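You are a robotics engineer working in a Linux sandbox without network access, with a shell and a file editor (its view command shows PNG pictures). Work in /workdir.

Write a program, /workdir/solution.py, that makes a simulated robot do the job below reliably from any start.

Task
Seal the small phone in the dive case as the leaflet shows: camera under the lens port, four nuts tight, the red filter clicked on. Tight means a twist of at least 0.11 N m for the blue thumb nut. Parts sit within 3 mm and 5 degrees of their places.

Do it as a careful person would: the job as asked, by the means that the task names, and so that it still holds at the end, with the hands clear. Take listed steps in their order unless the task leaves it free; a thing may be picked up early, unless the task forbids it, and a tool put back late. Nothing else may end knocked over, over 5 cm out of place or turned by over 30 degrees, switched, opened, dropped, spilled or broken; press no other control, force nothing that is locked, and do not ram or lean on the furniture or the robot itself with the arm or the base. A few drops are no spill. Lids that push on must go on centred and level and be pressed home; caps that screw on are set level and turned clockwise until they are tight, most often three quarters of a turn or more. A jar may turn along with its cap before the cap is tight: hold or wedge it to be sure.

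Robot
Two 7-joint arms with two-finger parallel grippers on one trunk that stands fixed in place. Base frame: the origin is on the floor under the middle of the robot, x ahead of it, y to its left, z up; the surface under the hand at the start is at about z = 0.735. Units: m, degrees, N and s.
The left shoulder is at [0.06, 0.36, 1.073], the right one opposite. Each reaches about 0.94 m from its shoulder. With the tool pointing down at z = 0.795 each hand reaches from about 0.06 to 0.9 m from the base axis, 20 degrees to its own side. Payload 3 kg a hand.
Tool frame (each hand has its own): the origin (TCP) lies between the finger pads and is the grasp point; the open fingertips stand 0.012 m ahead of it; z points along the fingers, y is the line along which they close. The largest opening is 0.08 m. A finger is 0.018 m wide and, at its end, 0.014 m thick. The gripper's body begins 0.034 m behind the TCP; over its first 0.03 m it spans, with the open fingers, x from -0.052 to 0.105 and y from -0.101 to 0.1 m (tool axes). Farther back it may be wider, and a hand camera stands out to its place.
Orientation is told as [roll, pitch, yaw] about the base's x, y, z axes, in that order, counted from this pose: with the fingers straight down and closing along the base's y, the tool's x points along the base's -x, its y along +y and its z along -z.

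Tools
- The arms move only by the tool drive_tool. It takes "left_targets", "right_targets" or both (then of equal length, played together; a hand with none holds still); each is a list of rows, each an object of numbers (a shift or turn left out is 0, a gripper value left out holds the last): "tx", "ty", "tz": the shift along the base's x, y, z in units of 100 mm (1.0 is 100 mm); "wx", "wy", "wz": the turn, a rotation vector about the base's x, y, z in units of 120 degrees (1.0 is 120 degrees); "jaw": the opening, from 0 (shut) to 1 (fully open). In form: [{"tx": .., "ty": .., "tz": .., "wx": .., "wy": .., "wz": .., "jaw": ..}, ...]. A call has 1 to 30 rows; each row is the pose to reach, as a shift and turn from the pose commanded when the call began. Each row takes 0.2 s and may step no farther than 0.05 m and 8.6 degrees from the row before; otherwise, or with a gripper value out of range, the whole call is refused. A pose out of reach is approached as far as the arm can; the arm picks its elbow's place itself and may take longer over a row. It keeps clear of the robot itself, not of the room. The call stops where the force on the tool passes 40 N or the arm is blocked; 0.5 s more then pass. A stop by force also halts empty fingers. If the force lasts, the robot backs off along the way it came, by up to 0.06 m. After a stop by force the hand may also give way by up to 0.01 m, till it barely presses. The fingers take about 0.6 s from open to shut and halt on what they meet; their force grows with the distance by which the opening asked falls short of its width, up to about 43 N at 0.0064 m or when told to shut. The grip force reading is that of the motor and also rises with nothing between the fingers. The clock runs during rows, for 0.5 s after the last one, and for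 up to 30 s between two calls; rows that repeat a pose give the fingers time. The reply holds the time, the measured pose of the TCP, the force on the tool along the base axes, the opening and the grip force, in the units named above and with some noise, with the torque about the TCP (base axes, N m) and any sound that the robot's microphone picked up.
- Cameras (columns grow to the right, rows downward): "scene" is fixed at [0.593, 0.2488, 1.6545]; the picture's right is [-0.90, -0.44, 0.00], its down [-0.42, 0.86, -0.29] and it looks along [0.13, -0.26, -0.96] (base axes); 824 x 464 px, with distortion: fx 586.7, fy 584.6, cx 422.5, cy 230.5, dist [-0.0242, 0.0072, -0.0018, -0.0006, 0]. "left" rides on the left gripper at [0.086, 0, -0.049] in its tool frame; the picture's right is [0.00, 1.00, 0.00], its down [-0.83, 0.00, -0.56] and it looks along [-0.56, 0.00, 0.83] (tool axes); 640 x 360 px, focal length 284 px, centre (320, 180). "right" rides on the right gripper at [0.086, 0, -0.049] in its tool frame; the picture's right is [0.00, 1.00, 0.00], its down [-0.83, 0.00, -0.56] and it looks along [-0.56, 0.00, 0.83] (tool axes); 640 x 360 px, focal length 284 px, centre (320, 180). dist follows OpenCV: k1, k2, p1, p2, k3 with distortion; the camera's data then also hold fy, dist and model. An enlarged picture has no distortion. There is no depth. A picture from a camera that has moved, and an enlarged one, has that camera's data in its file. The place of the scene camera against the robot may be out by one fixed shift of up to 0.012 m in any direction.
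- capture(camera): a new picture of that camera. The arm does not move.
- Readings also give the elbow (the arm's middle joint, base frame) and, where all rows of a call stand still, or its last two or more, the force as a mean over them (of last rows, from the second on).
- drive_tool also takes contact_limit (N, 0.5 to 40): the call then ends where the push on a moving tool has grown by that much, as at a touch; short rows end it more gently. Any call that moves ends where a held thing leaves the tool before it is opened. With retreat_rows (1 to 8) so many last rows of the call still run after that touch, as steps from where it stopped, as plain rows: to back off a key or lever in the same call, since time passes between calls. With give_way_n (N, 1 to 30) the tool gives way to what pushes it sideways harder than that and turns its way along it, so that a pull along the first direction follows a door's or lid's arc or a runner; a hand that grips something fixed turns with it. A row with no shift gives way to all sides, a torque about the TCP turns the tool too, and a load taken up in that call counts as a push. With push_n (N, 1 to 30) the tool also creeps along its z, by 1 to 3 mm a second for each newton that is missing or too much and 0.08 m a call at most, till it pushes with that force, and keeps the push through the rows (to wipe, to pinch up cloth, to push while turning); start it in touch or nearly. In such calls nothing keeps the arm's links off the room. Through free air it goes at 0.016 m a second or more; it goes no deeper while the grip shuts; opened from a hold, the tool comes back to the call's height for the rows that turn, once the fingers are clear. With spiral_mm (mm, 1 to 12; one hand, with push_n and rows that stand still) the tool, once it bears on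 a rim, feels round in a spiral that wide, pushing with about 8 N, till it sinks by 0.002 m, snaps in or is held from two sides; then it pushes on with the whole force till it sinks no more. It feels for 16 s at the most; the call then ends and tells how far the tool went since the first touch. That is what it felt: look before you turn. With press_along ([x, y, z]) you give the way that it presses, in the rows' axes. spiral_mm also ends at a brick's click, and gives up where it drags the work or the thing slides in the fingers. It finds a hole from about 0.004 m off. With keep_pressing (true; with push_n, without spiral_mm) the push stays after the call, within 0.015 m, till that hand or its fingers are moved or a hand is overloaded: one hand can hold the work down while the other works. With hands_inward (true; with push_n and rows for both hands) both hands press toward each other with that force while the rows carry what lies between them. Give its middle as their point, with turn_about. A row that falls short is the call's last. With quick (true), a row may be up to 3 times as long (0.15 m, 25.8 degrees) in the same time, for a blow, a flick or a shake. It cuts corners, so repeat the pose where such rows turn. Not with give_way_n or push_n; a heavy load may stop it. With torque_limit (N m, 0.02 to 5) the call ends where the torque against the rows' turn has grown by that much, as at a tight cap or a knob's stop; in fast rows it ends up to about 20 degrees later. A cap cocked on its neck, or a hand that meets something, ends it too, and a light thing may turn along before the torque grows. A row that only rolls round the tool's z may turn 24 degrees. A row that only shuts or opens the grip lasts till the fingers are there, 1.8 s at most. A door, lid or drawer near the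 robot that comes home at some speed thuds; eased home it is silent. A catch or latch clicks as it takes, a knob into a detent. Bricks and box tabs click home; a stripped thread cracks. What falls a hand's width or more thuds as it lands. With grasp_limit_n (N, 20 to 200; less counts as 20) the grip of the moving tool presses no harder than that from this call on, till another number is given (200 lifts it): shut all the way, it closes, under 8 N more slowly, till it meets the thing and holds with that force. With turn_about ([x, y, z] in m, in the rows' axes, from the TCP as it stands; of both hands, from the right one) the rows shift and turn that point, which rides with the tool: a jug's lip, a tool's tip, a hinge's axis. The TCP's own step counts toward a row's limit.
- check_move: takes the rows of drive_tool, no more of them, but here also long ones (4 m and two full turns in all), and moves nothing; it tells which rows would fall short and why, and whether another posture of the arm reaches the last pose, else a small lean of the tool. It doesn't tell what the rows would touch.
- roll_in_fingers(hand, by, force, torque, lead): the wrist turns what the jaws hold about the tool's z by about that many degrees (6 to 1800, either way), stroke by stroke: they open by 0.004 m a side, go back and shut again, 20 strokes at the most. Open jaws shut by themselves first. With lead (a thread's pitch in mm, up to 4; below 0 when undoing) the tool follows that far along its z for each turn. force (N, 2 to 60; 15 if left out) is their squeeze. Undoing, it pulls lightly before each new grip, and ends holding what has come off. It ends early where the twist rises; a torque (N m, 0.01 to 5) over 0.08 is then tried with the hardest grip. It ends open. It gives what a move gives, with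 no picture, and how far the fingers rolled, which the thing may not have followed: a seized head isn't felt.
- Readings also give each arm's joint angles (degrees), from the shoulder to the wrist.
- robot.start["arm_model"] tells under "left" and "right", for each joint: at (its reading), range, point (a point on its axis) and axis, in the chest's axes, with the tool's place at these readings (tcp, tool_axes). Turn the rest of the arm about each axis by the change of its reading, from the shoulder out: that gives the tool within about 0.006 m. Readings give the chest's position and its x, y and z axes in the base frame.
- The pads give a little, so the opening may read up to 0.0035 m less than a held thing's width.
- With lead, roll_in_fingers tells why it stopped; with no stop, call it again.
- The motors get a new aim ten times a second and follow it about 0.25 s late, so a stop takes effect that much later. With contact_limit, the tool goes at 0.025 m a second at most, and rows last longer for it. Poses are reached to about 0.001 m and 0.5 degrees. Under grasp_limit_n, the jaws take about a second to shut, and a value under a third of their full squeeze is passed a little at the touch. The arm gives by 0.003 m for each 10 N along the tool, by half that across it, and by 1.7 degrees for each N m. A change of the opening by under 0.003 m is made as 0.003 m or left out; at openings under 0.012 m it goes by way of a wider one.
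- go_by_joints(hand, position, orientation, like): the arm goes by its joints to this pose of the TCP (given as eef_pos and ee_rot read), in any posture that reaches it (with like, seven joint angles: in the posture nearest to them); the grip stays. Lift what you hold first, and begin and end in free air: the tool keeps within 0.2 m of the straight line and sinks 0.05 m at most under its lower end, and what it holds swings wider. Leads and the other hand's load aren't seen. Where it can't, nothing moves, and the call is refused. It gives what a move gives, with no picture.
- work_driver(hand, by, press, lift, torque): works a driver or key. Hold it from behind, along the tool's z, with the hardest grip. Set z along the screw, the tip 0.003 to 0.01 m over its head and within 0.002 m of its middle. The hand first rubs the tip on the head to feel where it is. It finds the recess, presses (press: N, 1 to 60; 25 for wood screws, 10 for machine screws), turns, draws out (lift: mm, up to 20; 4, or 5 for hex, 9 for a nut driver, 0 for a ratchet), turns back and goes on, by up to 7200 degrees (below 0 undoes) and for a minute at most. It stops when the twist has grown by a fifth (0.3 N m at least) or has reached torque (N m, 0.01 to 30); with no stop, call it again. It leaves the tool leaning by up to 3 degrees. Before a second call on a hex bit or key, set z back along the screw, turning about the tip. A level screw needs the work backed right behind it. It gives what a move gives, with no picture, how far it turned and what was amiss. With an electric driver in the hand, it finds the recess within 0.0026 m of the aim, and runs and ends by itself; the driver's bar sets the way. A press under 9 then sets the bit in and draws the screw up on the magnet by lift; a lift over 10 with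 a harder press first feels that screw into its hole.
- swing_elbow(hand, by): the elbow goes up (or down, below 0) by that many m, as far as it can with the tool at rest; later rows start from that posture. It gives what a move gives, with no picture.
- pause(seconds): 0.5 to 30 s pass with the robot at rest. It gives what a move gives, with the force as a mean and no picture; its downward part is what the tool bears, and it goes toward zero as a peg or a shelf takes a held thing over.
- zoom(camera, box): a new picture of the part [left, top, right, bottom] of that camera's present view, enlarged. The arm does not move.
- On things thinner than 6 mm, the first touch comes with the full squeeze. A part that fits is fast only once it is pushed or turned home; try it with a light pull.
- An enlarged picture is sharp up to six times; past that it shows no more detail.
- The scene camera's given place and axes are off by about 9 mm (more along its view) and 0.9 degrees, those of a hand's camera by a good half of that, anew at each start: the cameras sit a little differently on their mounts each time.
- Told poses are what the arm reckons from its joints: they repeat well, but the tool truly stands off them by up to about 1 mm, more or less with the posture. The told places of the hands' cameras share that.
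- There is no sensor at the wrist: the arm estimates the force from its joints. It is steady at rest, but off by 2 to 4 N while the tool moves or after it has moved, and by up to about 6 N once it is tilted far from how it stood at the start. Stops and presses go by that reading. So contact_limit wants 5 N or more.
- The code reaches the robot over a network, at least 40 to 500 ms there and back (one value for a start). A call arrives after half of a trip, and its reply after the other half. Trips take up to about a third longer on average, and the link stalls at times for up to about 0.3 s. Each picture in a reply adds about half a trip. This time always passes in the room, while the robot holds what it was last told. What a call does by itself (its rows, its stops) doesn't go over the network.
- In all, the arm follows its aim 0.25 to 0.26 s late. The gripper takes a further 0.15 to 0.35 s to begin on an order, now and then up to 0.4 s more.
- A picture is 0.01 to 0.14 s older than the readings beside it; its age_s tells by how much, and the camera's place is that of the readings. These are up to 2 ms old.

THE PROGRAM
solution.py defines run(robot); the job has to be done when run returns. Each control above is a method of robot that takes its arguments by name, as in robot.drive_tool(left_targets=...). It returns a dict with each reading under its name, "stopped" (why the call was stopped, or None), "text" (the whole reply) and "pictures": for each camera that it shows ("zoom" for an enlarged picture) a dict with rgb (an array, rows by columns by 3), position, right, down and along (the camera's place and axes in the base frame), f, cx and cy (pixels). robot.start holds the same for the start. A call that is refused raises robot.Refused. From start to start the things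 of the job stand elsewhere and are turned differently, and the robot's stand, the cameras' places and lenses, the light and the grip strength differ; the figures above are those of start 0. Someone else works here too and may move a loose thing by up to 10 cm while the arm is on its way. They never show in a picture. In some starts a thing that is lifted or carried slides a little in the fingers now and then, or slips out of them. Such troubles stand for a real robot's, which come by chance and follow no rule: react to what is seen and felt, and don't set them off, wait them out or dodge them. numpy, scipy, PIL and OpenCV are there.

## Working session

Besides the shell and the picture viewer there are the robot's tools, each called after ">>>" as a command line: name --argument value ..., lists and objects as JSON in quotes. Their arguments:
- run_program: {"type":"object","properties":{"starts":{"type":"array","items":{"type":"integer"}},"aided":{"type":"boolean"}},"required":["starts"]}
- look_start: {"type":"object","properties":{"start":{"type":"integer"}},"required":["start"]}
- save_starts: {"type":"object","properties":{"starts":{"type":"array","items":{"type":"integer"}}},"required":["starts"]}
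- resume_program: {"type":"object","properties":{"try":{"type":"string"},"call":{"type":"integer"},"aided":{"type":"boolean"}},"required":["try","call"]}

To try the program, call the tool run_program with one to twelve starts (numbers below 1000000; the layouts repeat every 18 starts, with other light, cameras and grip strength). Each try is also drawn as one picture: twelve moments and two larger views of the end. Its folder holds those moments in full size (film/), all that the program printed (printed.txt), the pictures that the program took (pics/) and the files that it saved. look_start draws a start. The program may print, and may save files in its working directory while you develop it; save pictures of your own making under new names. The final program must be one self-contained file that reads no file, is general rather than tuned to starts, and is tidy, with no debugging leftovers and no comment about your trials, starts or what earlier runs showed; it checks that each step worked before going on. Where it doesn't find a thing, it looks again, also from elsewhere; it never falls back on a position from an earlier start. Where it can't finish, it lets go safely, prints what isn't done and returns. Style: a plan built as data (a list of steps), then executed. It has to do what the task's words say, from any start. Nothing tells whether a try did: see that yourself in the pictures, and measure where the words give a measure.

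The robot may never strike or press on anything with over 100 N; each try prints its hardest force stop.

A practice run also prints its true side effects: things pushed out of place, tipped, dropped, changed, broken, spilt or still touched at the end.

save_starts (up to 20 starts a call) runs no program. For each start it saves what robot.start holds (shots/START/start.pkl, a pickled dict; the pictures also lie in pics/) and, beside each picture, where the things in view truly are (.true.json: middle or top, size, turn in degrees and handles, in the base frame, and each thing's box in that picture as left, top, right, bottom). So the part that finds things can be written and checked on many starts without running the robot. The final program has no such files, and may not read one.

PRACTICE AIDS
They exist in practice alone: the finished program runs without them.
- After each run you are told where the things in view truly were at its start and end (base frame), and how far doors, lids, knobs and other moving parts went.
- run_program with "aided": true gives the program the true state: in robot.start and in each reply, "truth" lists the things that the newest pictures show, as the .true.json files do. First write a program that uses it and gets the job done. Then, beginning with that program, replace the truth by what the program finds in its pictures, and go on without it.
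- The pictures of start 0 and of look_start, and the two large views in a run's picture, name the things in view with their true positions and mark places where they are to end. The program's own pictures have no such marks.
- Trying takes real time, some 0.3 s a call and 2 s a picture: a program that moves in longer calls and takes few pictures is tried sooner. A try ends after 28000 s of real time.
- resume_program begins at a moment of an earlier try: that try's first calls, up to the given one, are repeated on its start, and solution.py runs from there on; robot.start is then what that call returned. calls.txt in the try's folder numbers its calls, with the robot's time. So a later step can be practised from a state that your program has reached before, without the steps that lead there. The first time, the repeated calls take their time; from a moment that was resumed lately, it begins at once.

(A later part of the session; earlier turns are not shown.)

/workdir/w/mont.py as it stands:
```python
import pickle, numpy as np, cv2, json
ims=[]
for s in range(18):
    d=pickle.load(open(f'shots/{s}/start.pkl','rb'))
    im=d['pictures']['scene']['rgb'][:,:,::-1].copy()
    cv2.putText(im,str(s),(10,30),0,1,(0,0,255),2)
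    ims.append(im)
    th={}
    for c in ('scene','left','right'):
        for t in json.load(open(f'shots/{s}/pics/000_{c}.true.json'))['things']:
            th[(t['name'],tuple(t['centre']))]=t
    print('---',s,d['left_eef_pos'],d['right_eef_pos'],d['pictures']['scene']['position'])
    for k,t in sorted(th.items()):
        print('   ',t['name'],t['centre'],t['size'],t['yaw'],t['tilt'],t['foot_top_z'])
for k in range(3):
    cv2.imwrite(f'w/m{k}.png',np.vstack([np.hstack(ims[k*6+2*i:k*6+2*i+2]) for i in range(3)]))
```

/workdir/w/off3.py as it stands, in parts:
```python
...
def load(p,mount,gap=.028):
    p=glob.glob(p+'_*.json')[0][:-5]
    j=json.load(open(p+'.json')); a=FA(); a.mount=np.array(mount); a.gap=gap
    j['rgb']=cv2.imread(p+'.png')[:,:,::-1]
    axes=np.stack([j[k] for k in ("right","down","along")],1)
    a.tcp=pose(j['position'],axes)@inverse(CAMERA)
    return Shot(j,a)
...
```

```bash
cd /workdir; cat > w/kin.py <<'E'
import pickle,numpy as np
from scipy.spatial.transform import Rotation as Rot
from scipy.optimize import least_squares
M=pickle.load(open('/workdir/shots/0/start.pkl','rb'))['arm_model']
def fk(side,q):
    m=M[side]; T=np.eye(4)
    for a,p,q0,qq in zip(m['axis'],m['point'],m['at'],q):
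        R=Rot.from_rotvec(np.array(a)/np.linalg.norm(a)*np.radians(qq-q0)).as_matrix(); S=np.eye(4); S[:3,:3]=R; S[:3,3]=p-R@p; T=T@S
    E=np.eye(4); E[:3,:3]=np.array(m['tool_axes']).T; E[:3,3]=m['tcp']; T=T@E; T[2,3]+=1.073; return T
def tool(p,yaw):
    T=np.eye(4); T[:3,:3]=Rot.from_euler('z',yaw,degrees=True).as_matrix()@np.diag([-1.,1,-1]); T[:3,3]=p; return T
def ik(side,T,like):
    like=np.array(like,float); lo,hi=np.array(M[side]['range']).T
    def r(q):
        F=fk(side,q); return np.r_[(F[:3,3]-T[:3,3])*1e3,Rot.from_matrix(F[:3,:3]@T[:3,:3].T).as_rotvec()*300,(q-like)*.01]
    return least_squares(r,np.clip(like,lo+1,hi-1),bounds=(lo,hi)).x
def canon(side,p,yaw):
    s=1 if side=='left' else -1; az=np.degrees(np.arctan2(p[1]-.36*s,p[0]-.06))
    return ik(side,tool(p,yaw),[-s*az,20,0,120,0,80,s*(yaw-az)])
if __name__=='__main__':
    np.set_printoptions(suppress=True,precision=1,linewidth=200)
    for a,b in (((.42,.36,1.0),(.8,.1,.83)),((.45,0,.83),(.8,.2,.83)),((.45,.05,.83),(.6,.4,.83)),((.4,.3,.83),(.8,.3,.83)),((.42,.36,1.0),(.45,-.07,.83))):
        qa,qb=canon('left',a,0),canon('left',b,-90)
        P=np.array([fk('left',qa+(qb-qa)*t)[:3,3] for t in np.linspace(0,1,9)]); L=np.array(a)+np.outer(np.linspace(0,1,9),np.subtract(b,a))
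        print(qa,qb,'\n  dz',(P-L)[:,2]*1e3,'dxy',np.linalg.norm((P-L)[:,:2],axis=1)*1e3)
    for q in ([-13.9,11.7,56.8,130,-10,70,0],[97,25,-42,120,20,80,0],[-80,9.4,98.9,130,0,70,0],[83.9,52.9,-54.8,80,30,110,0]):
        T=fk('left',q); az=np.degrees(np.arctan2(T[1,3]-.36,T[0,3]-.06)); yaw=np.degrees(np.arctan2(-T[1,0],-T[0,0]))
        qb=ik('left',T,[-az,q[1],0,q[3],0,q[5],yaw-az]); P=np.array([fk('left',np.array(q)+(qb-q)*t)[:3,3] for t in np.linspace(0,1,9)])
        print(q,qb,'\n  dz',(P-T[:3,3])[:,2]*1e3,'dxy',np.linalg.norm((P-T[:3,3])[:,:2],axis=1)*1e3)
E
python w/kin.py; python w/mont.py 2>/dev/null | cut -c1-330
```

```text
[ -0.  -27.9   0.  157.9   0.   50.   -0. ] [ 19.4  62.7  -0.   55.3  -0.   62.  -70.6] 
  dz [ 0.  39.  65.3 79.3 81.4 72.8 55.1 30.1  0. ] dxy [ 0.  25.2 46.7 62.6 71.1 70.6 59.3 36.1  0. ]
[ 42.7  21.1  -0.  131.1   0.   27.8  42.7] [ 12.2  55.   -0.   69.6  -0.   55.5 -77.8] 
  dz [0.  0.9 1.5 1.9 1.9 1.7 1.3 0.7 0. ] dxy [ 0.  22.8 39.1 49.1 52.4 49.1 39.3 22.9  0. ]
[ 38.5  17.3   0.  137.6   0.   25.   38.5] [ -4.2  22.3   0.  128.9  -0.   28.8 -94.2] 
  dz [0.  0.  0.1 0.1 0.1 0.1 0.1 0.  0. ] dxy [ 0.  15.9 27.4 34.4 36.8 34.6 27.8 16.2  0. ]
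[ 10.    0.1   0.  165.7   0.   14.3  10. ] [  4.6  51.7  -0.   75.6  -0.   52.7 -85.4] 
  dz [0.  4.5 7.6 9.2 9.5 8.5 6.5 3.6 0. ] dxy [ 0.  15.1 26.9 34.9 38.5 37.3 30.7 18.4  0. ]
[ -0.  -27.9   0.  157.9   0.   50.   -0. ] [ 47.8  27.   -0.  120.6   0.   32.4 -42.2] 
  dz [ 0.  14.8 25.2 31.2 33.  30.5 24.  13.7  0. ] dxy [ 0.  28.5 50.1 63.9 69.3 66.  53.4 31.4  0. ]
[-13.9, 11.7, 56.8, 130, -10, 70, 0] [ 42.    6.4   0.  130.2  -0.8  69.2  -7.7] 
  dz [  0.   -5.3  -8.8 -10.8 -11.2 -10.1  -7.8  -4.4  -0. ] dxy [0.  2.  3.4 4.2 4.4 4.  3.2 1.8 0. ]
[97, 25, -42, 120, 20, 80, 0] [ 56.5  18.8   0.4 120.7   6.1  76.7  11.8] 
  dz [  0.   -5.4  -9.2 -11.3 -11.8 -10.9  -8.5  -4.9  -0. ] dxy [0.  2.9 5.  6.1 6.4 5.9 4.6 2.7 0. ]
[-80, 9.4, 98.9, 130, 0, 70, 0] [ 19.2  -1.3  -1.8 129.9   8.7  70.6  -7.4] 
  dz [  0.  -14.9 -25.2 -30.7 -31.3 -27.6 -20.4 -10.8  -0. ] dxy [0.  3.3 5.7 7.  7.4 6.7 5.1 2.8 0. ]
[83.9, 52.9, -54.8, 80, 30, 110, 0] [ 45.2  38.1   1.4  81.8   0.6 102.7  21.7] 
  dz [  0.  -15.1 -25.9 -32.2 -34.2 -31.8 -25.2 -14.6  -0. ] dxy [ 0.   8.8 14.5 17.3 17.6 15.7 11.9  6.5  0. ]
--- 0 [0.5666, 0.2732, 1.0492] [0.5337, -0.2067, 1.064] [0.593  0.2488 1.6545]
    blue thumb nut [0.611, 0.237, 0.746] [0.018, 0.018, 0.011] -15.0 0 [0.741, 0.752]
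    blue thumb nut [0.664, 0.269, 0.745] [0.018, 0.018, 0.011] 28.0 43 [0.733, 0.757]
    blue thumb nut [0.691, 0.229, 0.746] [0.018, 0.018, 0.011] 174.0 0 [0.741, 0.752]
    blue thumb nut [0.862, 0.109, 0.746] [0.018, 0.018, 0.011] 175.0 0 [0.741, 0.752]
    clear housing lid [0.71, -0.15, 0.75] [0.1, 0.166, 0.018] -92.0 0 [0.741, 0.759]
    dive case board [0.734, 0.0, 0.738] [0.52, 0.27, 0.006] -93.0 0 [0.735, 0.741]
    dive housing [0.741, 0.0, 0.756] [0.1, 0.181, 0.03] -93.0 0 [0.741, 0.771]
    red lens filter [0.617, -0.009, 0.747] [0.035, 0.035, 0.013] -2.0 0 [0.741, 0.754]
    small teal phone [0.696, 0.119, 0.745] [0.056, 0.118, 0.009] 85.0 0 [0.741, 0.75]
--- 1 [0.5161, 0.1829, 1.0666] [0.5739, -0.2875, 1.0413] [ 0.4865 -0.0713  1.6728]
    blue thumb nut [0.61, 0.018, 0.746] [0.018, 0.018, 0.011] 9.0 0 [0.741, 0.752]
    blue thumb nut [0.691, 0.165, 0.746] [0.018, 0.018, 0.011] -104.0 0 [0.741, 0.752]
    blue thumb nut [0.803, 0.214, 0.746] [0.018, 0.018, 0.011] -12.0 0 [0.741, 0.752]
    blue thumb nut [0.888, 0.056, 0.743] [0.018, 0.018, 0.011] 82.0 90 [0.732, 0.755]
    clear housing lid [0.755, -0.268, 0.75] [0.1, 0.166, 0.018] -167.0 0 [0.741, 0.759]
    dive case board [0.741, -0.046, 0.738] [0.52, 0.27, 0.006] -89.0 0 [0.735, 0.741]
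    dive housing [0.749, -0.046, 0.756] [0.1, 0.181, 0.03] -89.0 0 [0.741, 0.771]
    red lens filter [0.642, 0.218, 0.746] [0.035, 0.035, 0.013] -156.0 17 [0.733, 0.759]
    small teal phone [0.764, 0.064, 0.745] [0.056, 0.118, 0.009] -75.0 0 [0.741, 0.75]
--- 2 [0.4376, 0.2923, 1.0352] [0.6331, -0.1218, 1.0515] [0.3239 0.1106 1.6778]
    blue thumb nut [0.496, 0.307, 0.743] [0.018, 0.018, 0.011] -63.0 22 [0.734, 0.753]
    blue thumb nut [0.584, 0.322, 0.746] [0.018, 0.018, 0.011] 0.0 0 [0.741, 0.752]
    blue thumb nut [0.587, 0.203, 0.746] [0.018, 0.018, 0.011] -178.0 0 [0.741, 0.752]
    blue thumb nut [0.772, 0.265, 0.746] [0.018, 0.018, 0.011] 95.0 0 [0.741, 0.752]
    clear housing lid [0.574, -0.11, 0.75] [0.1, 0.166, 0.018] 43.0 0 [0.741, 0.759]
    dive case board [0.631, 0.125, 0.738] [0.52, 0.27, 0.006] -93.0 0 [0.735, 0.741]
    dive case leaflet [0.921, -0.022, 0.868] [0.42, 0.193, 0.265] -93.0 0 [0.735, 1.0]
    dive housing [0.638, 0.124, 0.756] [0.1, 0.181, 0.03] -93.0 0 [0.741, 0.771]
    red lens filter [0.499, 0.237, 0.747] [0.035, 0.035, 0.013] 172.0 19 [0.735, 0.759]
    small teal phone [0.679, 0.31, 0.745] [0.056, 0.118, 0.009] 148.0 0 [0.741, 0.75]
--- 3 [0.558, 0.1145, 1.0575] [0.5223, -0.2473, 1.0287] [0.519  0.5527 1.3805]
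    blue thumb nut [0.571, 0.104, 0.746] [0.018, 0.018, 0.011] -84.0 0 [0.741, 0.752]
    blue thumb nut [0.579, 0.148, 0.746] [0.018, 0.018, 0.011] 17.0 0 [0.741, 0.752]
    blue thumb nut [0.635, 0.16, 0.746] [0.018, 0.018, 0.011] 147.0 0 [0.741, 0.752]
    blue thumb nut [0.774, 0.015, 0.746] [0.018, 0.018, 0.011] 173.0 0 [0.741, 0.752]
    clear housing lid [0.685, -0.292, 0.75] [0.1, 0.166, 0.018] 144.0 0 [0.741, 0.759]
    dive case board [0.64, -0.095, 0.738] [0.52, 0.27, 0.006] -90.0 0 [0.735, 0.741]
    dive housing [0.647, -0.095, 0.756] [0.1, 0.181, 0.03] -90.0 0 [0.741, 0.771]
    red lens filter [0.737, 0.14, 0.747] [0.035, 0.035, 0.013] 40.0 0 [0.741, 0.754]
    small teal phone [0.606, 0.024, 0.745] [0.056, 0.118, 0.009] -64.0 0 [0.741, 0.75]
--- 4 [0.5833, 0.1943, 0.9939] [0.5538, -0.3257, 1.0884] [0.2054 0.7431 1.6044]
    blue thumb nut [0.556, 0.183, 0.746] [0.018, 0.018, 0.011] 50.0 0 [0.741, 0.752]
    blue thumb nut [0.645, 0.012, 0.746] [0.018, 0.018, 0.011] 34.0 0 [0.741, 0.752]
    blue thumb nut [0.693, 0.165, 0.746] [0.018, 0.018, 0.011] 15.0 0 [0.741, 0.752]
    blue thumb nut [0.803, 0.124, 0.746] [0.018, 0.018, 0.011] 158.0 0 [0.741, 0.752]
    clear housing lid [0.638, -0.301, 0.75] [0.1, 0.166, 0.018] -91.0 0 [0.741, 0.759]
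    dive case board [0.679, -0.063, 0.738] [0.52, 0.27, 0.006] -91.0 0 [0.735, 0.741]
    dive case leaflet [0.975, 0.058, 0.868] [0.42, 0.193, 0.265] -78.0 0 [0.735, 1.0]
    dive housing [0.629, -0.085, 0.756] [0.1, 0.181, 0.03] 100.0 0 [0.741, 0.771]
    red lens filter [0.55, 0.06, 0.747] [0.035, 0.035, 0.013] 28.0 0 [0.741, 0.754]
    small teal phone [0.696, 0.066, 0.745] [0.056, 0.118, 0.009] -91.0 0 [0.741, 0.75]
--- 5 [0.6395, 0.217, 1.0268] [0.5693, -0.3059, 0.9976] [ 0.4959 -0.2686  1.6608]
    blue thumb nut [0.596, -0.027, 0.746] [0.018, 0.018, 0.011] -156.0 0 [0.741, 0.752]
    blue thumb nut [0.609, 0.028, 0.746] [0.018, 0.018, 0.011] -48.0 0 [0.741, 0.752]
    blue thumb nut [0.774, 0.262, 0.744] [0.018, 0.018, 0.011] 123.0 24 [0.734, 0.753]
    blue thumb nut [0.84, 0.215, 0.746] [0.018, 0.018, 0.011] -145.0 0 [0.741, 0.752]
    clear housing lid [0.671, -0.236, 0.75] [0.1, 0.166, 0.018] -115.0 0 [0.741, 0.759]
    dive case board [0.723, -0.005, 0.738] [0.52, 0.27, 0.006] -92.0 0 [0.735, 0.741]
    dive housing [0.791, -0.051, 0.756] [0.1, 0.181, 0.03] -13.0 0 [0.741, 0.771]
    red lens filter [0.616, 0.161, 0.747] [0.035, 0.035, 0.013] 59.0 0 [0.741, 0.754]
    small teal phone [0.776, 0.137, 0.745] [0.056, 0.118, 0.009] 98.0 0 [0.741, 0.75]
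--- 6 [0.539, 0.215, 1.0086] [0.6301, -0.2233, 1.0014] [0.0474 0.8588 1.4586]
    blue thumb nut [0.528, 0.158, 0.746] [0.018, 0.018, 0.011] -94.0 0 [0.741, 0.752]
    blue thumb nut [0.575, 0.182, 0.746] [0.018, 0.018, 0.011] -145.0 0 [0.741, 0.752]
    blue thumb nut [0.736, 0.239, 0.746] [0.018, 0.018, 0.011] -90.0 0 [0.741, 0.752]
    blue thumb nut [0.784, 0.077, 0.74] [0.018, 0.018, 0.011] -25.0 0 [0.735, 0.746]
    clear housing lid [0.615, -0.204, 0.75] [0.1, 0.166, 0.018] -21.0 0 [0.741, 0.759]
    dive case board [0.622, -0.012, 0.738] [0.52, 0.27, 0.006] -89.0 0 [0.735, 0.741]
    dive case leaflet [0.914, 0.048, 0.868] [0.42, 0.193, 0.265] -88.0 0 [0.735, 1.0]
    dive housing [0.556, -0.005, 0.756] [0.1, 0.181, 0.03] 110.0 0 [0.741, 0.771]
    red lens filter [0.626, 0.257, 0.746] [0.035, 0.035, 0.013] 126.0 14 [0.733, 0.758]
    small teal phone [0.634, 0.119, 0.745] [0.056, 0.118, 0.009] -89.0 0 [0.741, 0.75]
--- 7 [0.6407, 0.2477, 0.9828] [0.5476, -0.2624, 0.9945] [ 0.4392 -0.0725  1.7182]
    blue thumb nut [0.512, 0.031, 0.746] [0.018, 0.018, 0.011] 70.0 0 [0.741, 0.752]
    blue thumb nut [0.526, 0.232, 0.746] [0.018, 0.018, 0.011] 157.0 0 [0.741, 0.752]
    blue thumb nut [0.533, 0.072, 0.746] [0.018, 0.018, 0.011] 127.0 0 [0.741, 0.752]
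    blue thumb nut [0.784, 0.01, 0.744] [0.018, 0.018, 0.011] -109.0 31 [0.733, 0.755]
    clear housing lid [0.686, -0.207, 0.75] [0.1, 0.166, 0.018] 147.0 0 [0.741, 0.759]
    dive case board [0.642, -0.01, 0.738] [0.52, 0.27, 0.006] -93.0 0 [0.735, 0.741]
    dive case leaflet [0.941, -0.022, 0.868] [0.42, 0.193, 0.265] -82.0 0 [0.735, 1.0]
    dive housing [0.65, -0.011, 0.756] [0.1, 0.181, 0.03] -93.0 0 [0.741, 0.771]
    red lens filter [0.524, 0.163, 0.747] [0.035, 0.035, 0.013] 35.0 0 [0.741, 0.754]
    small teal phone [0.681, 0.141, 0.745] [0.056, 0.118, 0.009] 91.0 0 [0.741, 0.75]
--- 8 [0.5867, 0.2922, 1.0619] [0.4902, -0.2429, 1.0102] [ 0.4648 -0.0277  1.6711]
    blue thumb nut [0.555, -0.038, 0.746] [0.018, 0.018, 0.011] 35.0 0 [0.741, 0.752]
    blue thumb nut [0.573, 0.22, 0.74] [0.018, 0.018, 0.011] -124.0 0 [0.735, 0.746]
    blue thumb nut [0.707, 0.075, 0.746] [0.018, 0.018, 0.011] 161.0 0 [0.741, 0.752]
    blue thumb nut [0.793, 0.158, 0.74] [0.018, 0.018, 0.011] 127.0 0 [0.735, 0.746]
    clear housing lid [0.663, -0.228, 0.75] [0.1, 0.166, 0.018] -166.0 0 [0.741, 0.759]
    dive case board [0.668, -0.067, 0.738] [0.52, 0.27, 0.006] -84.0 0 [0.735, 0.741]
    dive housing [0.715, -0.022, 0.756] [0.1, 0.181, 0.03] -84.0 0 [0.741, 0.771]
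    red lens filter [0.621, 0.081, 0.747] [0.035, 0.035, 0.013] -31.0 0 [0.741, 0.754]
    small teal phone [0.682, 0.187, 0.745] [0.056, 0.118, 0.009] 10.0 0 [0.741, 0.75]
--- 9 [0.557, 0.151, 0.9828] [0.5124, -0.3164, 0.9814] [ 0.43   -0.1942  1.7295]
    blue thumb nut [0.575, 0.062, 0.746] [0.018, 0.018, 0.011] 47.0 0 [0.741, 0.752]
    blue thumb nut [0.614, 0.048, 0.746] [0.018, 0.018, 0.011] -16.0 0 [0.741, 0.752]
    blue thumb nut [0.62, -0.023, 0.746] [0.018, 0.018, 0.011] 73.0 0 [0.741, 0.752]
    blue thumb nut [0.833, -0.051, 0.744] [0.018, 0.018, 0.011] 108.0 25 [0.734, 0.753]
    clear housing lid [0.72, -0.339, 0.75] [0.1, 0.166, 0.018] -147.0 0 [0.741, 0.759]
    dive case board [0.69, -0.145, 0.738] [0.52, 0.27, 0.006] -90.0 0 [0.735, 0.741]
    dive housing [0.558, -0.184, 0.756] [0.1, 0.181, 0.03] -3.0 0 [0.741, 0.771]
    red lens filter [0.549, 0.12, 0.745] [0.035, 0.035, 0.013] 119.0 11 [0.734, 0.755]
    small teal phone [0.765, -0.079, 0.745] [0.056, 0.118, 0.009] -171.0 0 [0.741, 0.75]
--- 10 [0.5075, 0.2065, 1.0538] [0.552, -0.1297, 1.0049] [0.4662 0.1263 1.6457]
    blue thumb nut [0.536, -0.011, 0.746] [0.018, 0.018, 0.011] 121.0 0 [0.741, 0.752]
    blue thumb nut [0.675, 0.237, 0.746] [0.018, 0.018, 0.011] -32.0 0 [0.741, 0.752]
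    blue thumb nut [0.744, 0.233, 0.746] [0.018, 0.018, 0.011] -35.0 0 [0.741, 0.752]
    blue thumb nut [0.783, 0.184, 0.743] [0.018, 0.018, 0.011] 119.0 23 [0.734, 0.753]
    clear housing lid [0.608, -0.169, 0.75] [0.1, 0.166, 0.018] -139.0 0 [0.741, 0.759]
    dive case board [0.64, 0.005, 0.738] [0.52, 0.27, 0.006] -90.0 0 [0.735, 0.741]
    dive case leaflet [0.939, -0.043, 0.868] [0.42, 0.193, 0.265] -98.0 0 [0.735, 1.0]
    dive housing [0.669, 0.019, 0.756] [0.1, 0.181, 0.03] -108.0 0 [0.741, 0.771]
    red lens filter [0.496, 0.176, 0.745] [0.035, 0.035, 0.013] -81.0 14 [0.734, 0.756]
    small teal phone [0.604, 0.168, 0.745] [0.056, 0.118, 0.009] 105.0 0 [0.741, 0.75]
--- 11 [0.5534, 0.2131, 1.0863] [0.4507, -0.2529, 1.0167] [0.4383 0.7038 1.0629]
    blue thumb nut [0.521, 0.123, 0.746] [0.018, 0.018, 0.011] -114.0 0 [0.741, 0.752]
    blue thumb nut [0.57, 0.167, 0.746] [0.018, 0.018, 0.011] 124.0 0 [0.741, 0.752]
    blue thumb nut [0.743, -0.016, 0.746] [0.018, 0.018, 0.011] -52.0 0 [0.741, 0.752]
    blue thumb nut [0.745, 0.145, 0.746] [0.018, 0.018, 0.011] 106.0 0 [0.741, 0.752]
    clear housing lid [0.661, -0.266, 0.75] [0.1, 0.166, 0.018] 58.0 0 [0.741, 0.759]
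    dive case board [0.626, -0.093, 0.738] [0.52, 0.27, 0.006] -91.0 0 [0.735, 0.741]
    dive housing [0.634, -0.093, 0.756] [0.1, 0.181, 0.03] -91.0 0 [0.741, 0.771]
    red lens filter [0.502, 0.057, 0.747] [0.035, 0.035, 0.013] 114.0 0 [0.741, 0.754]
    small teal phone [0.625, 0.008, 0.745] [0.056, 0.118, 0.009] 99.0 0 [0.741, 0.75]
--- 12 [0.6003, 0.2715, 1.0425] [0.6094, -0.3141, 1.0065] [ 0.3342 -0.1554  2.0493]
    blue thumb nut [0.642, 0.201, 0.746] [0.018, 0.018, 0.011] -121.0 0 [0.741, 0.752]
    blue thumb nut [0.705, 0.013, 0.746] [0.018, 0.018, 0.011] 20.0 0 [0.741, 0.752]
    blue thumb nut [0.774, 0.276, 0.743] [0.018, 0.018, 0.011] -4.0 90 [0.732, 0.755]
    blue thumb nut [0.778, 0.031, 0.74] [0.018, 0.018, 0.011] 172.0 0 [0.735, 0.746]
    clear housing lid [0.63, -0.189, 0.75] [0.1, 0.166, 0.018] -173.0 0 [0.741, 0.759]
    dive case board [0.629, 0.01, 0.738] [0.52, 0.27, 0.006] -93.0 0 [0.735, 0.741]
    dive housing [0.553, 0.008, 0.756] [0.1, 0.181, 0.03] 55.0 0 [0.741, 0.771]
    red lens filter [0.67, 0.258, 0.747] [0.035, 0.035, 0.013] -15.0 0 [0.741, 0.754]
    small teal phone [0.544, 0.222, 0.745] [0.056, 0.118, 0.009] -174.0 0 [0.741, 0.75]
--- 13 [0.6277, 0.2027, 1.0633] [0.5739, -0.3526, 1.0288] [ 0.3803 -0.0882  1.7295]
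    blue thumb nut [0.55, 0.11, 0.746] [0.018, 0.018, 0.011] -93.0 0 [0.741, 0.752]
    blue thumb nut [0.566, 0.055, 0.746] [0.018, 0.018, 0.011] 44.0 0 [0.741, 0.752]
    blue thumb nut [0.607, 0.144, 0.746] [0.018, 0.018, 0.011] -74.0 0 [0.741, 0.752]
    blue thumb nut [0.796, 0.049, 0.746] [0.018, 0.018, 0.011] 108.0 0 [0.741, 0.752]
    clear housing lid [0.665, -0.364, 0.75] [0.1, 0.166, 0.018] 1.0 0 [0.741, 0.759]
    dive case board [0.681, -0.113, 0.738] [0.52, 0.27, 0.006] -90.0 0 [0.735, 0.741]
    dive housing [0.635, -0.137, 0.756] [0.1, 0.181, 0.03] -108.0 0 [0.741, 0.771]
    red lens filter [0.592, -0.024, 0.747] [0.035, 0.035, 0.013] -141.0 0 [0.741, 0.754]
    small teal phone [0.703, 0.029, 0.745] [0.056, 0.118, 0.009] -104.0 0 [0.741, 0.75]
--- 14 [0.5827, 0.2471, 1.032] [0.5816, -0.2596, 1.0152] [ 0.2597 -0.0609  1.7081]
    blue thumb nut [0.656, -0.021, 0.746] [0.018, 0.018, 0.011] -53.0 0 [0.741, 0.752]
    blue thumb nut [0.665, 0.227, 0.746] [0.018, 0.018, 0.011] -171.0 0 [0.741, 0.752]
    blue thumb nut [0.701, 0.213, 0.746] [0.018, 0.018, 0.011] -116.0 0 [0.741, 0.752]
    blue thumb nut [0.77, 0.21, 0.745] [0.018, 0.018, 0.011] -48.0 33 [0.733, 0.756]
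    clear housing lid [0.665, -0.263, 0.75] [0.1, 0.166, 0.018] -147.0 0 [0.741, 0.759]
    dive case board [0.637, -0.014, 0.738] [0.52, 0.27, 0.006] -88.0 0 [0.735, 0.741]
    dive case leaflet [0.919, -0.03, 0.868] [0.42, 0.193, 0.265] -87.0 0 [0.735, 1.0]
    dive housing [0.51, 0.02, 0.756] [0.1, 0.181, 0.03] -151.0 0 [0.741, 0.771]
    red lens filter [0.617, 0.248, 0.747] [0.035, 0.035, 0.013] 63.0 20 [0.733, 0.761]
    small teal phone [0.688, 0.132, 0.745] [0.056, 0.118, 0.009] -93.0 0 [0.741, 0.75]
--- 15 [0.6206, 0.1652, 1.038] [0.5272, -0.3704, 1.0376] [ 0.337  -0.0118  1.6719]
    blue thumb nut [0.546, 0.002, 0.74] [0.018, 0.018, 0.011] -130.0 0 [0.735, 0.746]
    blue thumb nut [0.59, 0.014, 0.746] [0.018, 0.018, 0.011] 163.0 0 [0.741, 0.752]
    blue thumb nut [0.705, -0.001, 0.746] [0.018, 0.018, 0.011] -5.0 0 [0.741, 0.752]
    blue thumb nut [0.821, -0.044, 0.746] [0.018, 0.018, 0.011] -114.0 0 [0.741, 0.752]
    clear housing lid [0.647, -0.385, 0.75] [0.1, 0.166, 0.018] -27.0 0 [0.741, 0.759]
    dive case board [0.693, -0.183, 0.738] [0.52, 0.27, 0.006] -91.0 0 [0.735, 0.741]
    dive housing [0.694, -0.185, 0.756] [0.1, 0.181, 0.03] 116.0 0 [0.741, 0.771]
    red lens filter [0.648, -0.046, 0.747] [0.035, 0.035, 0.013] -96.0 0 [0.741, 0.754]
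    small teal phone [0.774, 0.081, 0.745] [0.056, 0.118, 0.009] 86.0 10 [0.735, 0.755]
--- 16 [0.6142, 0.2591, 1.0006] [0.4813, -0.196, 0.9885] [ 0.4867 -0.1194  1.7237]
    blue thumb nut [0.596, 0.224, 0.74] [0.018, 0.018, 0.011] 53.0 0 [0.735, 0.746]
    blue thumb nut [0.648, 0.148, 0.746] [0.018, 0.018, 0.011] 148.0 0 [0.741, 0.752]
    blue thumb nut [0.651, 0.101, 0.746] [0.018, 0.018, 0.011] 161.0 0 [0.741, 0.752]
    blue thumb nut [0.885, 0.129, 0.746] [0.018, 0.018, 0.011] 76.0 0 [0.741, 0.752]
    clear housing lid [0.792, -0.244, 0.75] [0.1, 0.166, 0.018] -91.0 0 [0.741, 0.759]
    dive case board [0.75, -0.074, 0.738] [0.52, 0.27, 0.006] -91.0 0 [0.735, 0.741]
    dive housing [0.695, -0.076, 0.756] [0.1, 0.181, 0.03] 119.0 0 [0.741, 0.771]
    red lens filter [0.658, 0.058, 0.747] [0.035, 0.035, 0.013] -91.0 0 [0.741, 0.754]
    small teal phone [0.79, 0.116, 0.745] [0.056, 0.118, 0.009] -165.0 0 [0.741, 0.75]
--- 17 [0.5939, 0.31, 1.0443] [0.6392, -0.249, 1.046] [ 0.3458 -0.0293  1.7091]
    blue thumb nut [0.512, 0.216, 0.746] [0.018, 0.018, 0.011] -88.0 0 [0.741, 0.752]
    blue thumb nut [0.617, 0.221, 0.746] [0.018, 0.018, 0.011] 28.0 0 [0.741, 0.752]
    blue thumb nut [0.768, 0.184, 0.746] [0.018, 0.018, 0.011] -118.0 0 [0.741, 0.752]
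    blue thumb nut [0.775, 0.269, 0.744] [0.018, 0.018, 0.011] -48.0 35 [0.733, 0.756]
    clear housing lid [0.618, -0.22, 0.75] [0.1, 0.166, 0.018] 17.0 0 [0.741, 0.759]
    dive case board [0.64, 0.005, 0.738] [0.52, 0.27, 0.006] -90.0 0 [0.735, 0.741]
    dive housing [0.52, 0.012, 0.756] [0.1, 0.181, 0.03] 86.0 0 [0.741, 0.771]
    red lens filter [0.699, 0.182, 0.747] [0.035, 0.035, 0.013] 130.0 0 [0.741, 0.754]
    small teal phone [0.694, -0.018, 0.745] [0.056, 0.118, 0.009] 9.0 0 [0.741, 0.75]
```

```bash
cd /workdir; sed -n 132,146p runs/026_start1/printed.txt | cut -c1-200; sed -n 170,222p runs/026_start1/printed.txt | grep -v check: | cut -c1-200; sed -n 474,482p runs/026_start1/calls.txt | cut -c1-400
```

```text
[ 1017.6 c427 p112]    feel left 16.0 short 0.0 F [-2.9  1.7  1.1] gap 0.0311
[ 1020.8 c429 p112]   grasp nut left cost 10.3 final False lean 46 yaw -184 stretch 0.712 open 30 gap 15.9 grip 37.1 held [-7.7 -0.   7.4] 45
[ 1035.3 c435 p112]    feel left 24.0 short 4.1 F [-1.2  1.3  1.6] gap 0.0159
[ 1038.9 c437 p112]   put nut [548.9 102.1 745.8] yaw 17.2 tilt 0.0 lean 23
[ 1048.4 c444 p114]   fit nut q 0.96 [547.5 102.7 741. ] yaw 47.6 tilt 0.4 | d [-1.4  0.6 -4.8] 
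[ 1054.5 c448 p115]   fit nut q 0.99 [547.4 102.2 741. ] yaw 47.4 tilt 0.0 | d [-0.1 -0.5  0. ] 
[ 1060.4 c451 p115]    feel left 16.0 short 0.0 F [-0.8  1.1  1.1] gap 0.0311
[ 1063.7 c453 p115]   grasp nut left cost 0.0 final True lean 0 yaw -147 stretch 0.478 open 30 gap 17.0 grip 36.7 held [0.  0.  8.3] 0
[ 1067.4 c456 p116]   fit nut q 1.00 [534.8 -96.4 811. ] yaw -151.2 tilt 0.4 | d [0.1 0.3 0.3] 
[ 1067.4 c457 p117]   fit housing q 0.88 [461.9 -57.6 735.4] yaw -0.7 tilt 0.1 | d [-0.3 -0.6  0.8] 
[ 1073.4 c460 p117]    feel left 10.5 short 0.0 F [-0.7  0.   0.7] gap 0.017
[ 1082.9 c470 p121]   fit housing q 0.93 [462.2 -57.8 735.8] yaw -0.7 tilt 0.3 | d [ 0.3 -0.2  0.4] 
[ 1082.9 c470 p121]   fit nut q 0.98 [535.  -96.4 762.4] yaw 33.2 tilt 1.0 | d [ 0.5 -0.  -4.2] 
[ 1082.9 c470 p121]   measured nut [ 73.2 -37.7  26.6] yaw 33.9 tilt 1.0
[ 1082.9 c470 p121] == 14 screw nut 4 down  (real 458 s, table 735.1)
[ 1264.8 c545 p141]   board q 0.97
[ 1264.8 c545 p141]   board [740.7 -46.4 735.1] yaw 0.7 tilt 0.0 | housing [462. -57.]; phone [463. -57.]; lid [463. -56.]; nut [536. -20.]; nut [389. -94.]; nut [390. -18.]; nut [535. -95.]; filter [
[ 1276.3 c552 p143]   fit housing q 0.98 [461.2 -56.3 734.3] yaw -1.1 tilt 0.0 | d [-1.1  0.5 -0.4] 
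[ 1280.8 c554 p144]   fit housing q 0.95 [461.5 -56.5 734.6] yaw -1.0 tilt 0.1 | d [ 0.3 -0.3  0.3] 
[ 1286.8 c557 p144]    feel right 14.0 short 0.0 F [0.4 0.5 0.3] gap 0.0281
[ 1327.5 c558 p144]    roll_in_fingers ['fingers rolled: 760.0', 'strokes: 5']
Setback at 'screw nut 4 down': the right camera cannot get to see the nut
[ 1358.9 c585 p152]   board q 0.98
[ 1358.9 c585 p152]   board [740.8 -45.9 735.1] yaw 0.7 tilt 0.0 | housing [461. -57.]; phone [462. -56.]; lid [462. -56.]; nut [535. -20.]; nut [388. -93.]; nut [389. -17.]; nut [534. -95.]; filter [
[ 1369.4 c592 p154]   fit housing q 0.91 [461.  -56.1 734.2] yaw -1.1 tilt 0.1 | d [-0.4  0.5 -0.4] 
[ 1373.1 c594 p155]   fit housing q 0.91 [461.3 -56.4 734.6] yaw -0.8 tilt 0.1 | d [ 0.3 -0.4  0.4] 
[ 1377.9 c596 p155]    feel right 14.0 short 0.0 F [-0.5  0.3  0.5] gap 0.0281
[ 1418.8 c597 p155]    roll_in_fingers ['fingers rolled: 760.0', 'strokes: 5']
Setback at 'screw nut 4 down': the right camera cannot get to see the nut
[ 1448.7 c624 p163]   board q 0.96
[ 1448.7 c624 p163]   board [740.7 -45.6 735.1] yaw 0.8 tilt 0.0 | housing [461. -56.]; phone [462. -56.]; lid [462. -56.]; nut [535. -19.]; nut [388. -93.]; nut [389. -17.]; nut [534. -95.]; filter [
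[ 1459.5 c631 p165]   fit housing q 0.91 [460.3 -55.7 734.2] yaw -1.1 tilt 0.2 | d [-1.   0.7 -0.4] 
[ 1463.2 c633 p166]   fit housing q 0.94 [460.4 -56.  734.7] yaw -0.8 tilt 0.1 | d [ 0.1 -0.3  0.6] 
[ 1469.2 c636 p166]    feel right 14.0 short 0.0 F [-0.7 -0.1 -0.2] gap 0.0281
[ 1509.8 c637 p166]    roll_in_fingers ['fingers rolled: 760.0', 'strokes: 5']
[ 1521.9 c647 p170]   fit housing q 0.94 [460.1 -54.9 734.1] yaw -0.8 tilt 0.4 | d [-0.3  1.  -0.7] 
[ 1521.9 c647 p170]   fit nut q 0.92 [532.9 -94.4 760.7] yaw 158.6 tilt 3.6 | d [-0.1  0.3  7.7] 
[ 1521.9 c647 p170]   measured nut [ 73.3 -38.4  26.6] yaw 159.4 tilt 3.6
[ 1521.9 c647 p170] == 15 tighten nuts 1 and 2  (real 716 s, table 735.1)
[ 1532.5 c652 p171]   fit housing q 0.83 [459.9 -56.8 735.4] yaw -0.7 tilt 0.1 | d [-0.3 -1.9  1.3] 
[ 1541.2 c656 p172]   fit housing q 0.89 [460.2 -55.4 734.5] yaw -1.0 tilt 0.1 | d [ 0.4  1.4 -1. ] 
[ 1545.1 c658 p172]    elbow right [ 87.   30.6 -52.6] [ 0.136 -0.16   1.319] -> [ 74.7  23.8 -36. ] [ 0.157  -0.1911  1.3347]
[ 1549.2 c660 p172]    feel right 14.0 short 0.0 F [-0.2 -0.2 -0.6] gap 0.0263
[ 1561.4 c665 p172]    feel left 14.0 short 0.0 F [ 0.1  0.9 -0.7] gap 0.0278
[ 1580.2 c669 p172]    roll_in_fingers ['fingers rolled: 16.0', 'strokes: 2', 'stopped: the twist at the wrist rose to the torque asked for']
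[ 1602.7 c675 p172]    roll_in_fingers ['fingers rolled: 2.0', 'strokes: 2', 'stopped: the twist at the wrist rose to the torque asked for']
[ 1624.5 c681 p172]    roll_in_fingers ['fingers rolled: 2.0', 'strokes: 2', 'stopped: the twist at the wrist rose to the torque asked for']
[ 1644.2 c686 p172]    roll_in_fingers ['fingers rolled: 10.0', 'strokes: 2', 'stopped: the twist at the wrist rose to the torque asked for']
[ 1667.0 c692 p172]    roll_in_fingers ['fingers rolled: 16.0', 'strokes: 2', 'stopped: the twist at the wrist rose to the torque asked for']
[ 1691.4 c699 p172]    roll_in_fingers ['fingers rolled: 14.0', 'strokes: 2', 'stopped: the twist at the wrist rose to the torque asked for']
[ 1700.1 c704 p172] == 16 tighten nuts 3 and 4  (real 825 s, table 735.1)
[ 1701.2 c705 p172]    elbow right [ 67.4  12.  -54.1] [ 0.1651 -0.281   1.372 ] -> [ 67.6  12.  -54.1] [ 0.1651 -0.281   1.372 ]
[ 1702.5 c706 p172]    drive_tool ["right hand out of reach, approached as far as the arm can: row 1 (row 1: the arm would meet the robot's body; short by 0.015 m and"]
Setback at 'tighten nuts 3 and 4': the right arm stopped: out of reach
[ 1709.9 c709 p172]    elbow right [ 83.6   3.  -73.3] [ 0.143  -0.329   1.3868] -> [ 83.6   3.  -73.3] [ 0.143  -0.329   1.3868]
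[ 1710.8 c710 p172]    drive_tool ["right hand out of reach, approached as far as the arm can: row 1 (row 1: the arm would meet the robot's body; short by 0.032 m and"]
474 1094.9 s drive_tool
475 1095.1 s zoom
476 1097.0 s drive_tool
477 1099.7 s drive_tool
478 1140.3 s roll_in_fingers
479 1140.6 s check_move
480 1140.8 s check_move
481 1141.0 s check_move
482 1141.2 s check_move
```

```bash
cd /workdir; sed -n 126,131p runs/026_start1/printed.txt | cut -c1-200; cat w/picmap.py; python w/picmap.py 026_start1 110 111 112 113 114 115 116 118 120 167 169; cat w/tile.py; ls runs/026_start1 runs/026_start1/film
```

```text
[  986.7 c410 p109]   fit housing q 0.95 [462.2 -57.  734.6] yaw -1.1 tilt 0.4 | d [ 0.1 -0.4  0.2] 
[  986.7 c410 p109]   fit nut q 0.97 [389.9 -17.5 760.7] yaw 110.5 tilt 1.5 | d [ 0.1 -0.6  0.3] 
[  986.7 c410 p109]   measured nut [-73.1  38.1  26.1] yaw 111.6 tilt 1.5
[  986.7 c410 p109] == 13 set nut 4 on its stud  (real 423 s, table 735.1)
[ 1004.2 c420 p111]   fit nut q 0.89 [887.4  57.1 744.2] yaw -96.4 tilt 89.2 | d [ 2.3  0.4 -2.1] 
[ 1012.8 c425 p112]   fit nut q 0.81 [887.4  56.6 743.7] yaw -96.4 tilt 89.2 | d [-0.1 -0.5 -0.5] 
import sys,glob
d=glob.glob(f'/workdir/runs/{sys.argv[1]}')[0]
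f=sorted((x for x in glob.glob(d+'/pics/*.png') if not x.split('/')[-1].startswith('000')),key=lambda x:int(x.split('/')[-1].split('_')[0]))
print(len(f),*[f[int(k)-1] for k in sys.argv[2:]])
172 /workdir/runs/026_start1/pics/465_zoom.png /workdir/runs/026_start1/pics/468_zoom.png /workdir/runs/026_start1/pics/473_zoom.png /workdir/runs/026_start1/pics/490_zoom.png /workdir/runs/026_start1/pics/493_zoom.png /workdir/runs/026_start1/pics/497_zoom.png /workdir/runs/026_start1/pics/505_zoom.png /workdir/runs/026_start1/pics/514_zoom.png /workdir/runs/026_start1/pics/519_zoom.png /workdir/runs/026_start1/pics/697_zoom.png /workdir/runs/026_start1/pics/701_zoom.png
import cv2,numpy as np,sys
n=int(sys.argv[1]); w=int(sys.argv[2]); fs=sys.argv[3:]
a=[cv2.imread(f) for f in fs]
h=max(int(x.shape[0]*w/x.shape[1]) for x in a)
b=[]
for x,f in zip(a,fs):
    y=cv2.resize(x,(w,int(x.shape[0]*w/x.shape[1])),interpolation=cv2.INTER_AREA); z=np.zeros((h,w,3),np.uint8); z[:y.shape[0]]=y
    cv2.putText(z,f.split('/')[-1][:-4],(4,14),0,0.45,(255,0,255),1); b.append(z)
while len(b)%n: b.append(np.zeros_like(b[0]))
cv2.imwrite('/workdir/w/v.png',np.vstack([np.hstack(b[i:i+n]) for i in range(0,len(b),n)]))
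runs/026_start1:
calls.txt
film
film.png
fits.pkl
pics
printed.txt
solution.py
state0.pkl
state1.pkl
state10.pkl
state11.pkl
state12.pkl
state13.pkl
state14.pkl
state15.pkl
state16.pkl
state2.pkl
state3.pkl
state4.pkl
state5.pkl
state6.pkl
state7.pkl
state8.pkl
state9.pkl

runs/026_start1/film:
00_0s.png
01_37s.png
02_81s.png
03_120s.png
04_174s.png
05_251s.png
06_451s.png
07_747s.png
08_1028s.png
09_1234s.png
10_1510s.png
11_1723s.png
```

```bash
cd /workdir/runs/026_start1/pics; python /workdir/w/tile.py 3 600 465_zoom.png 468_zoom.png 473_zoom.png 490_zoom.png 493_zoom.png 505_zoom.png 514_zoom.png 519_zoom.png 697_zoom.png $(cd /workdir; python w/picmap.py 026_start1 106 108 88 | cut -d' ' -f2-)
```

```text
(no output)
```

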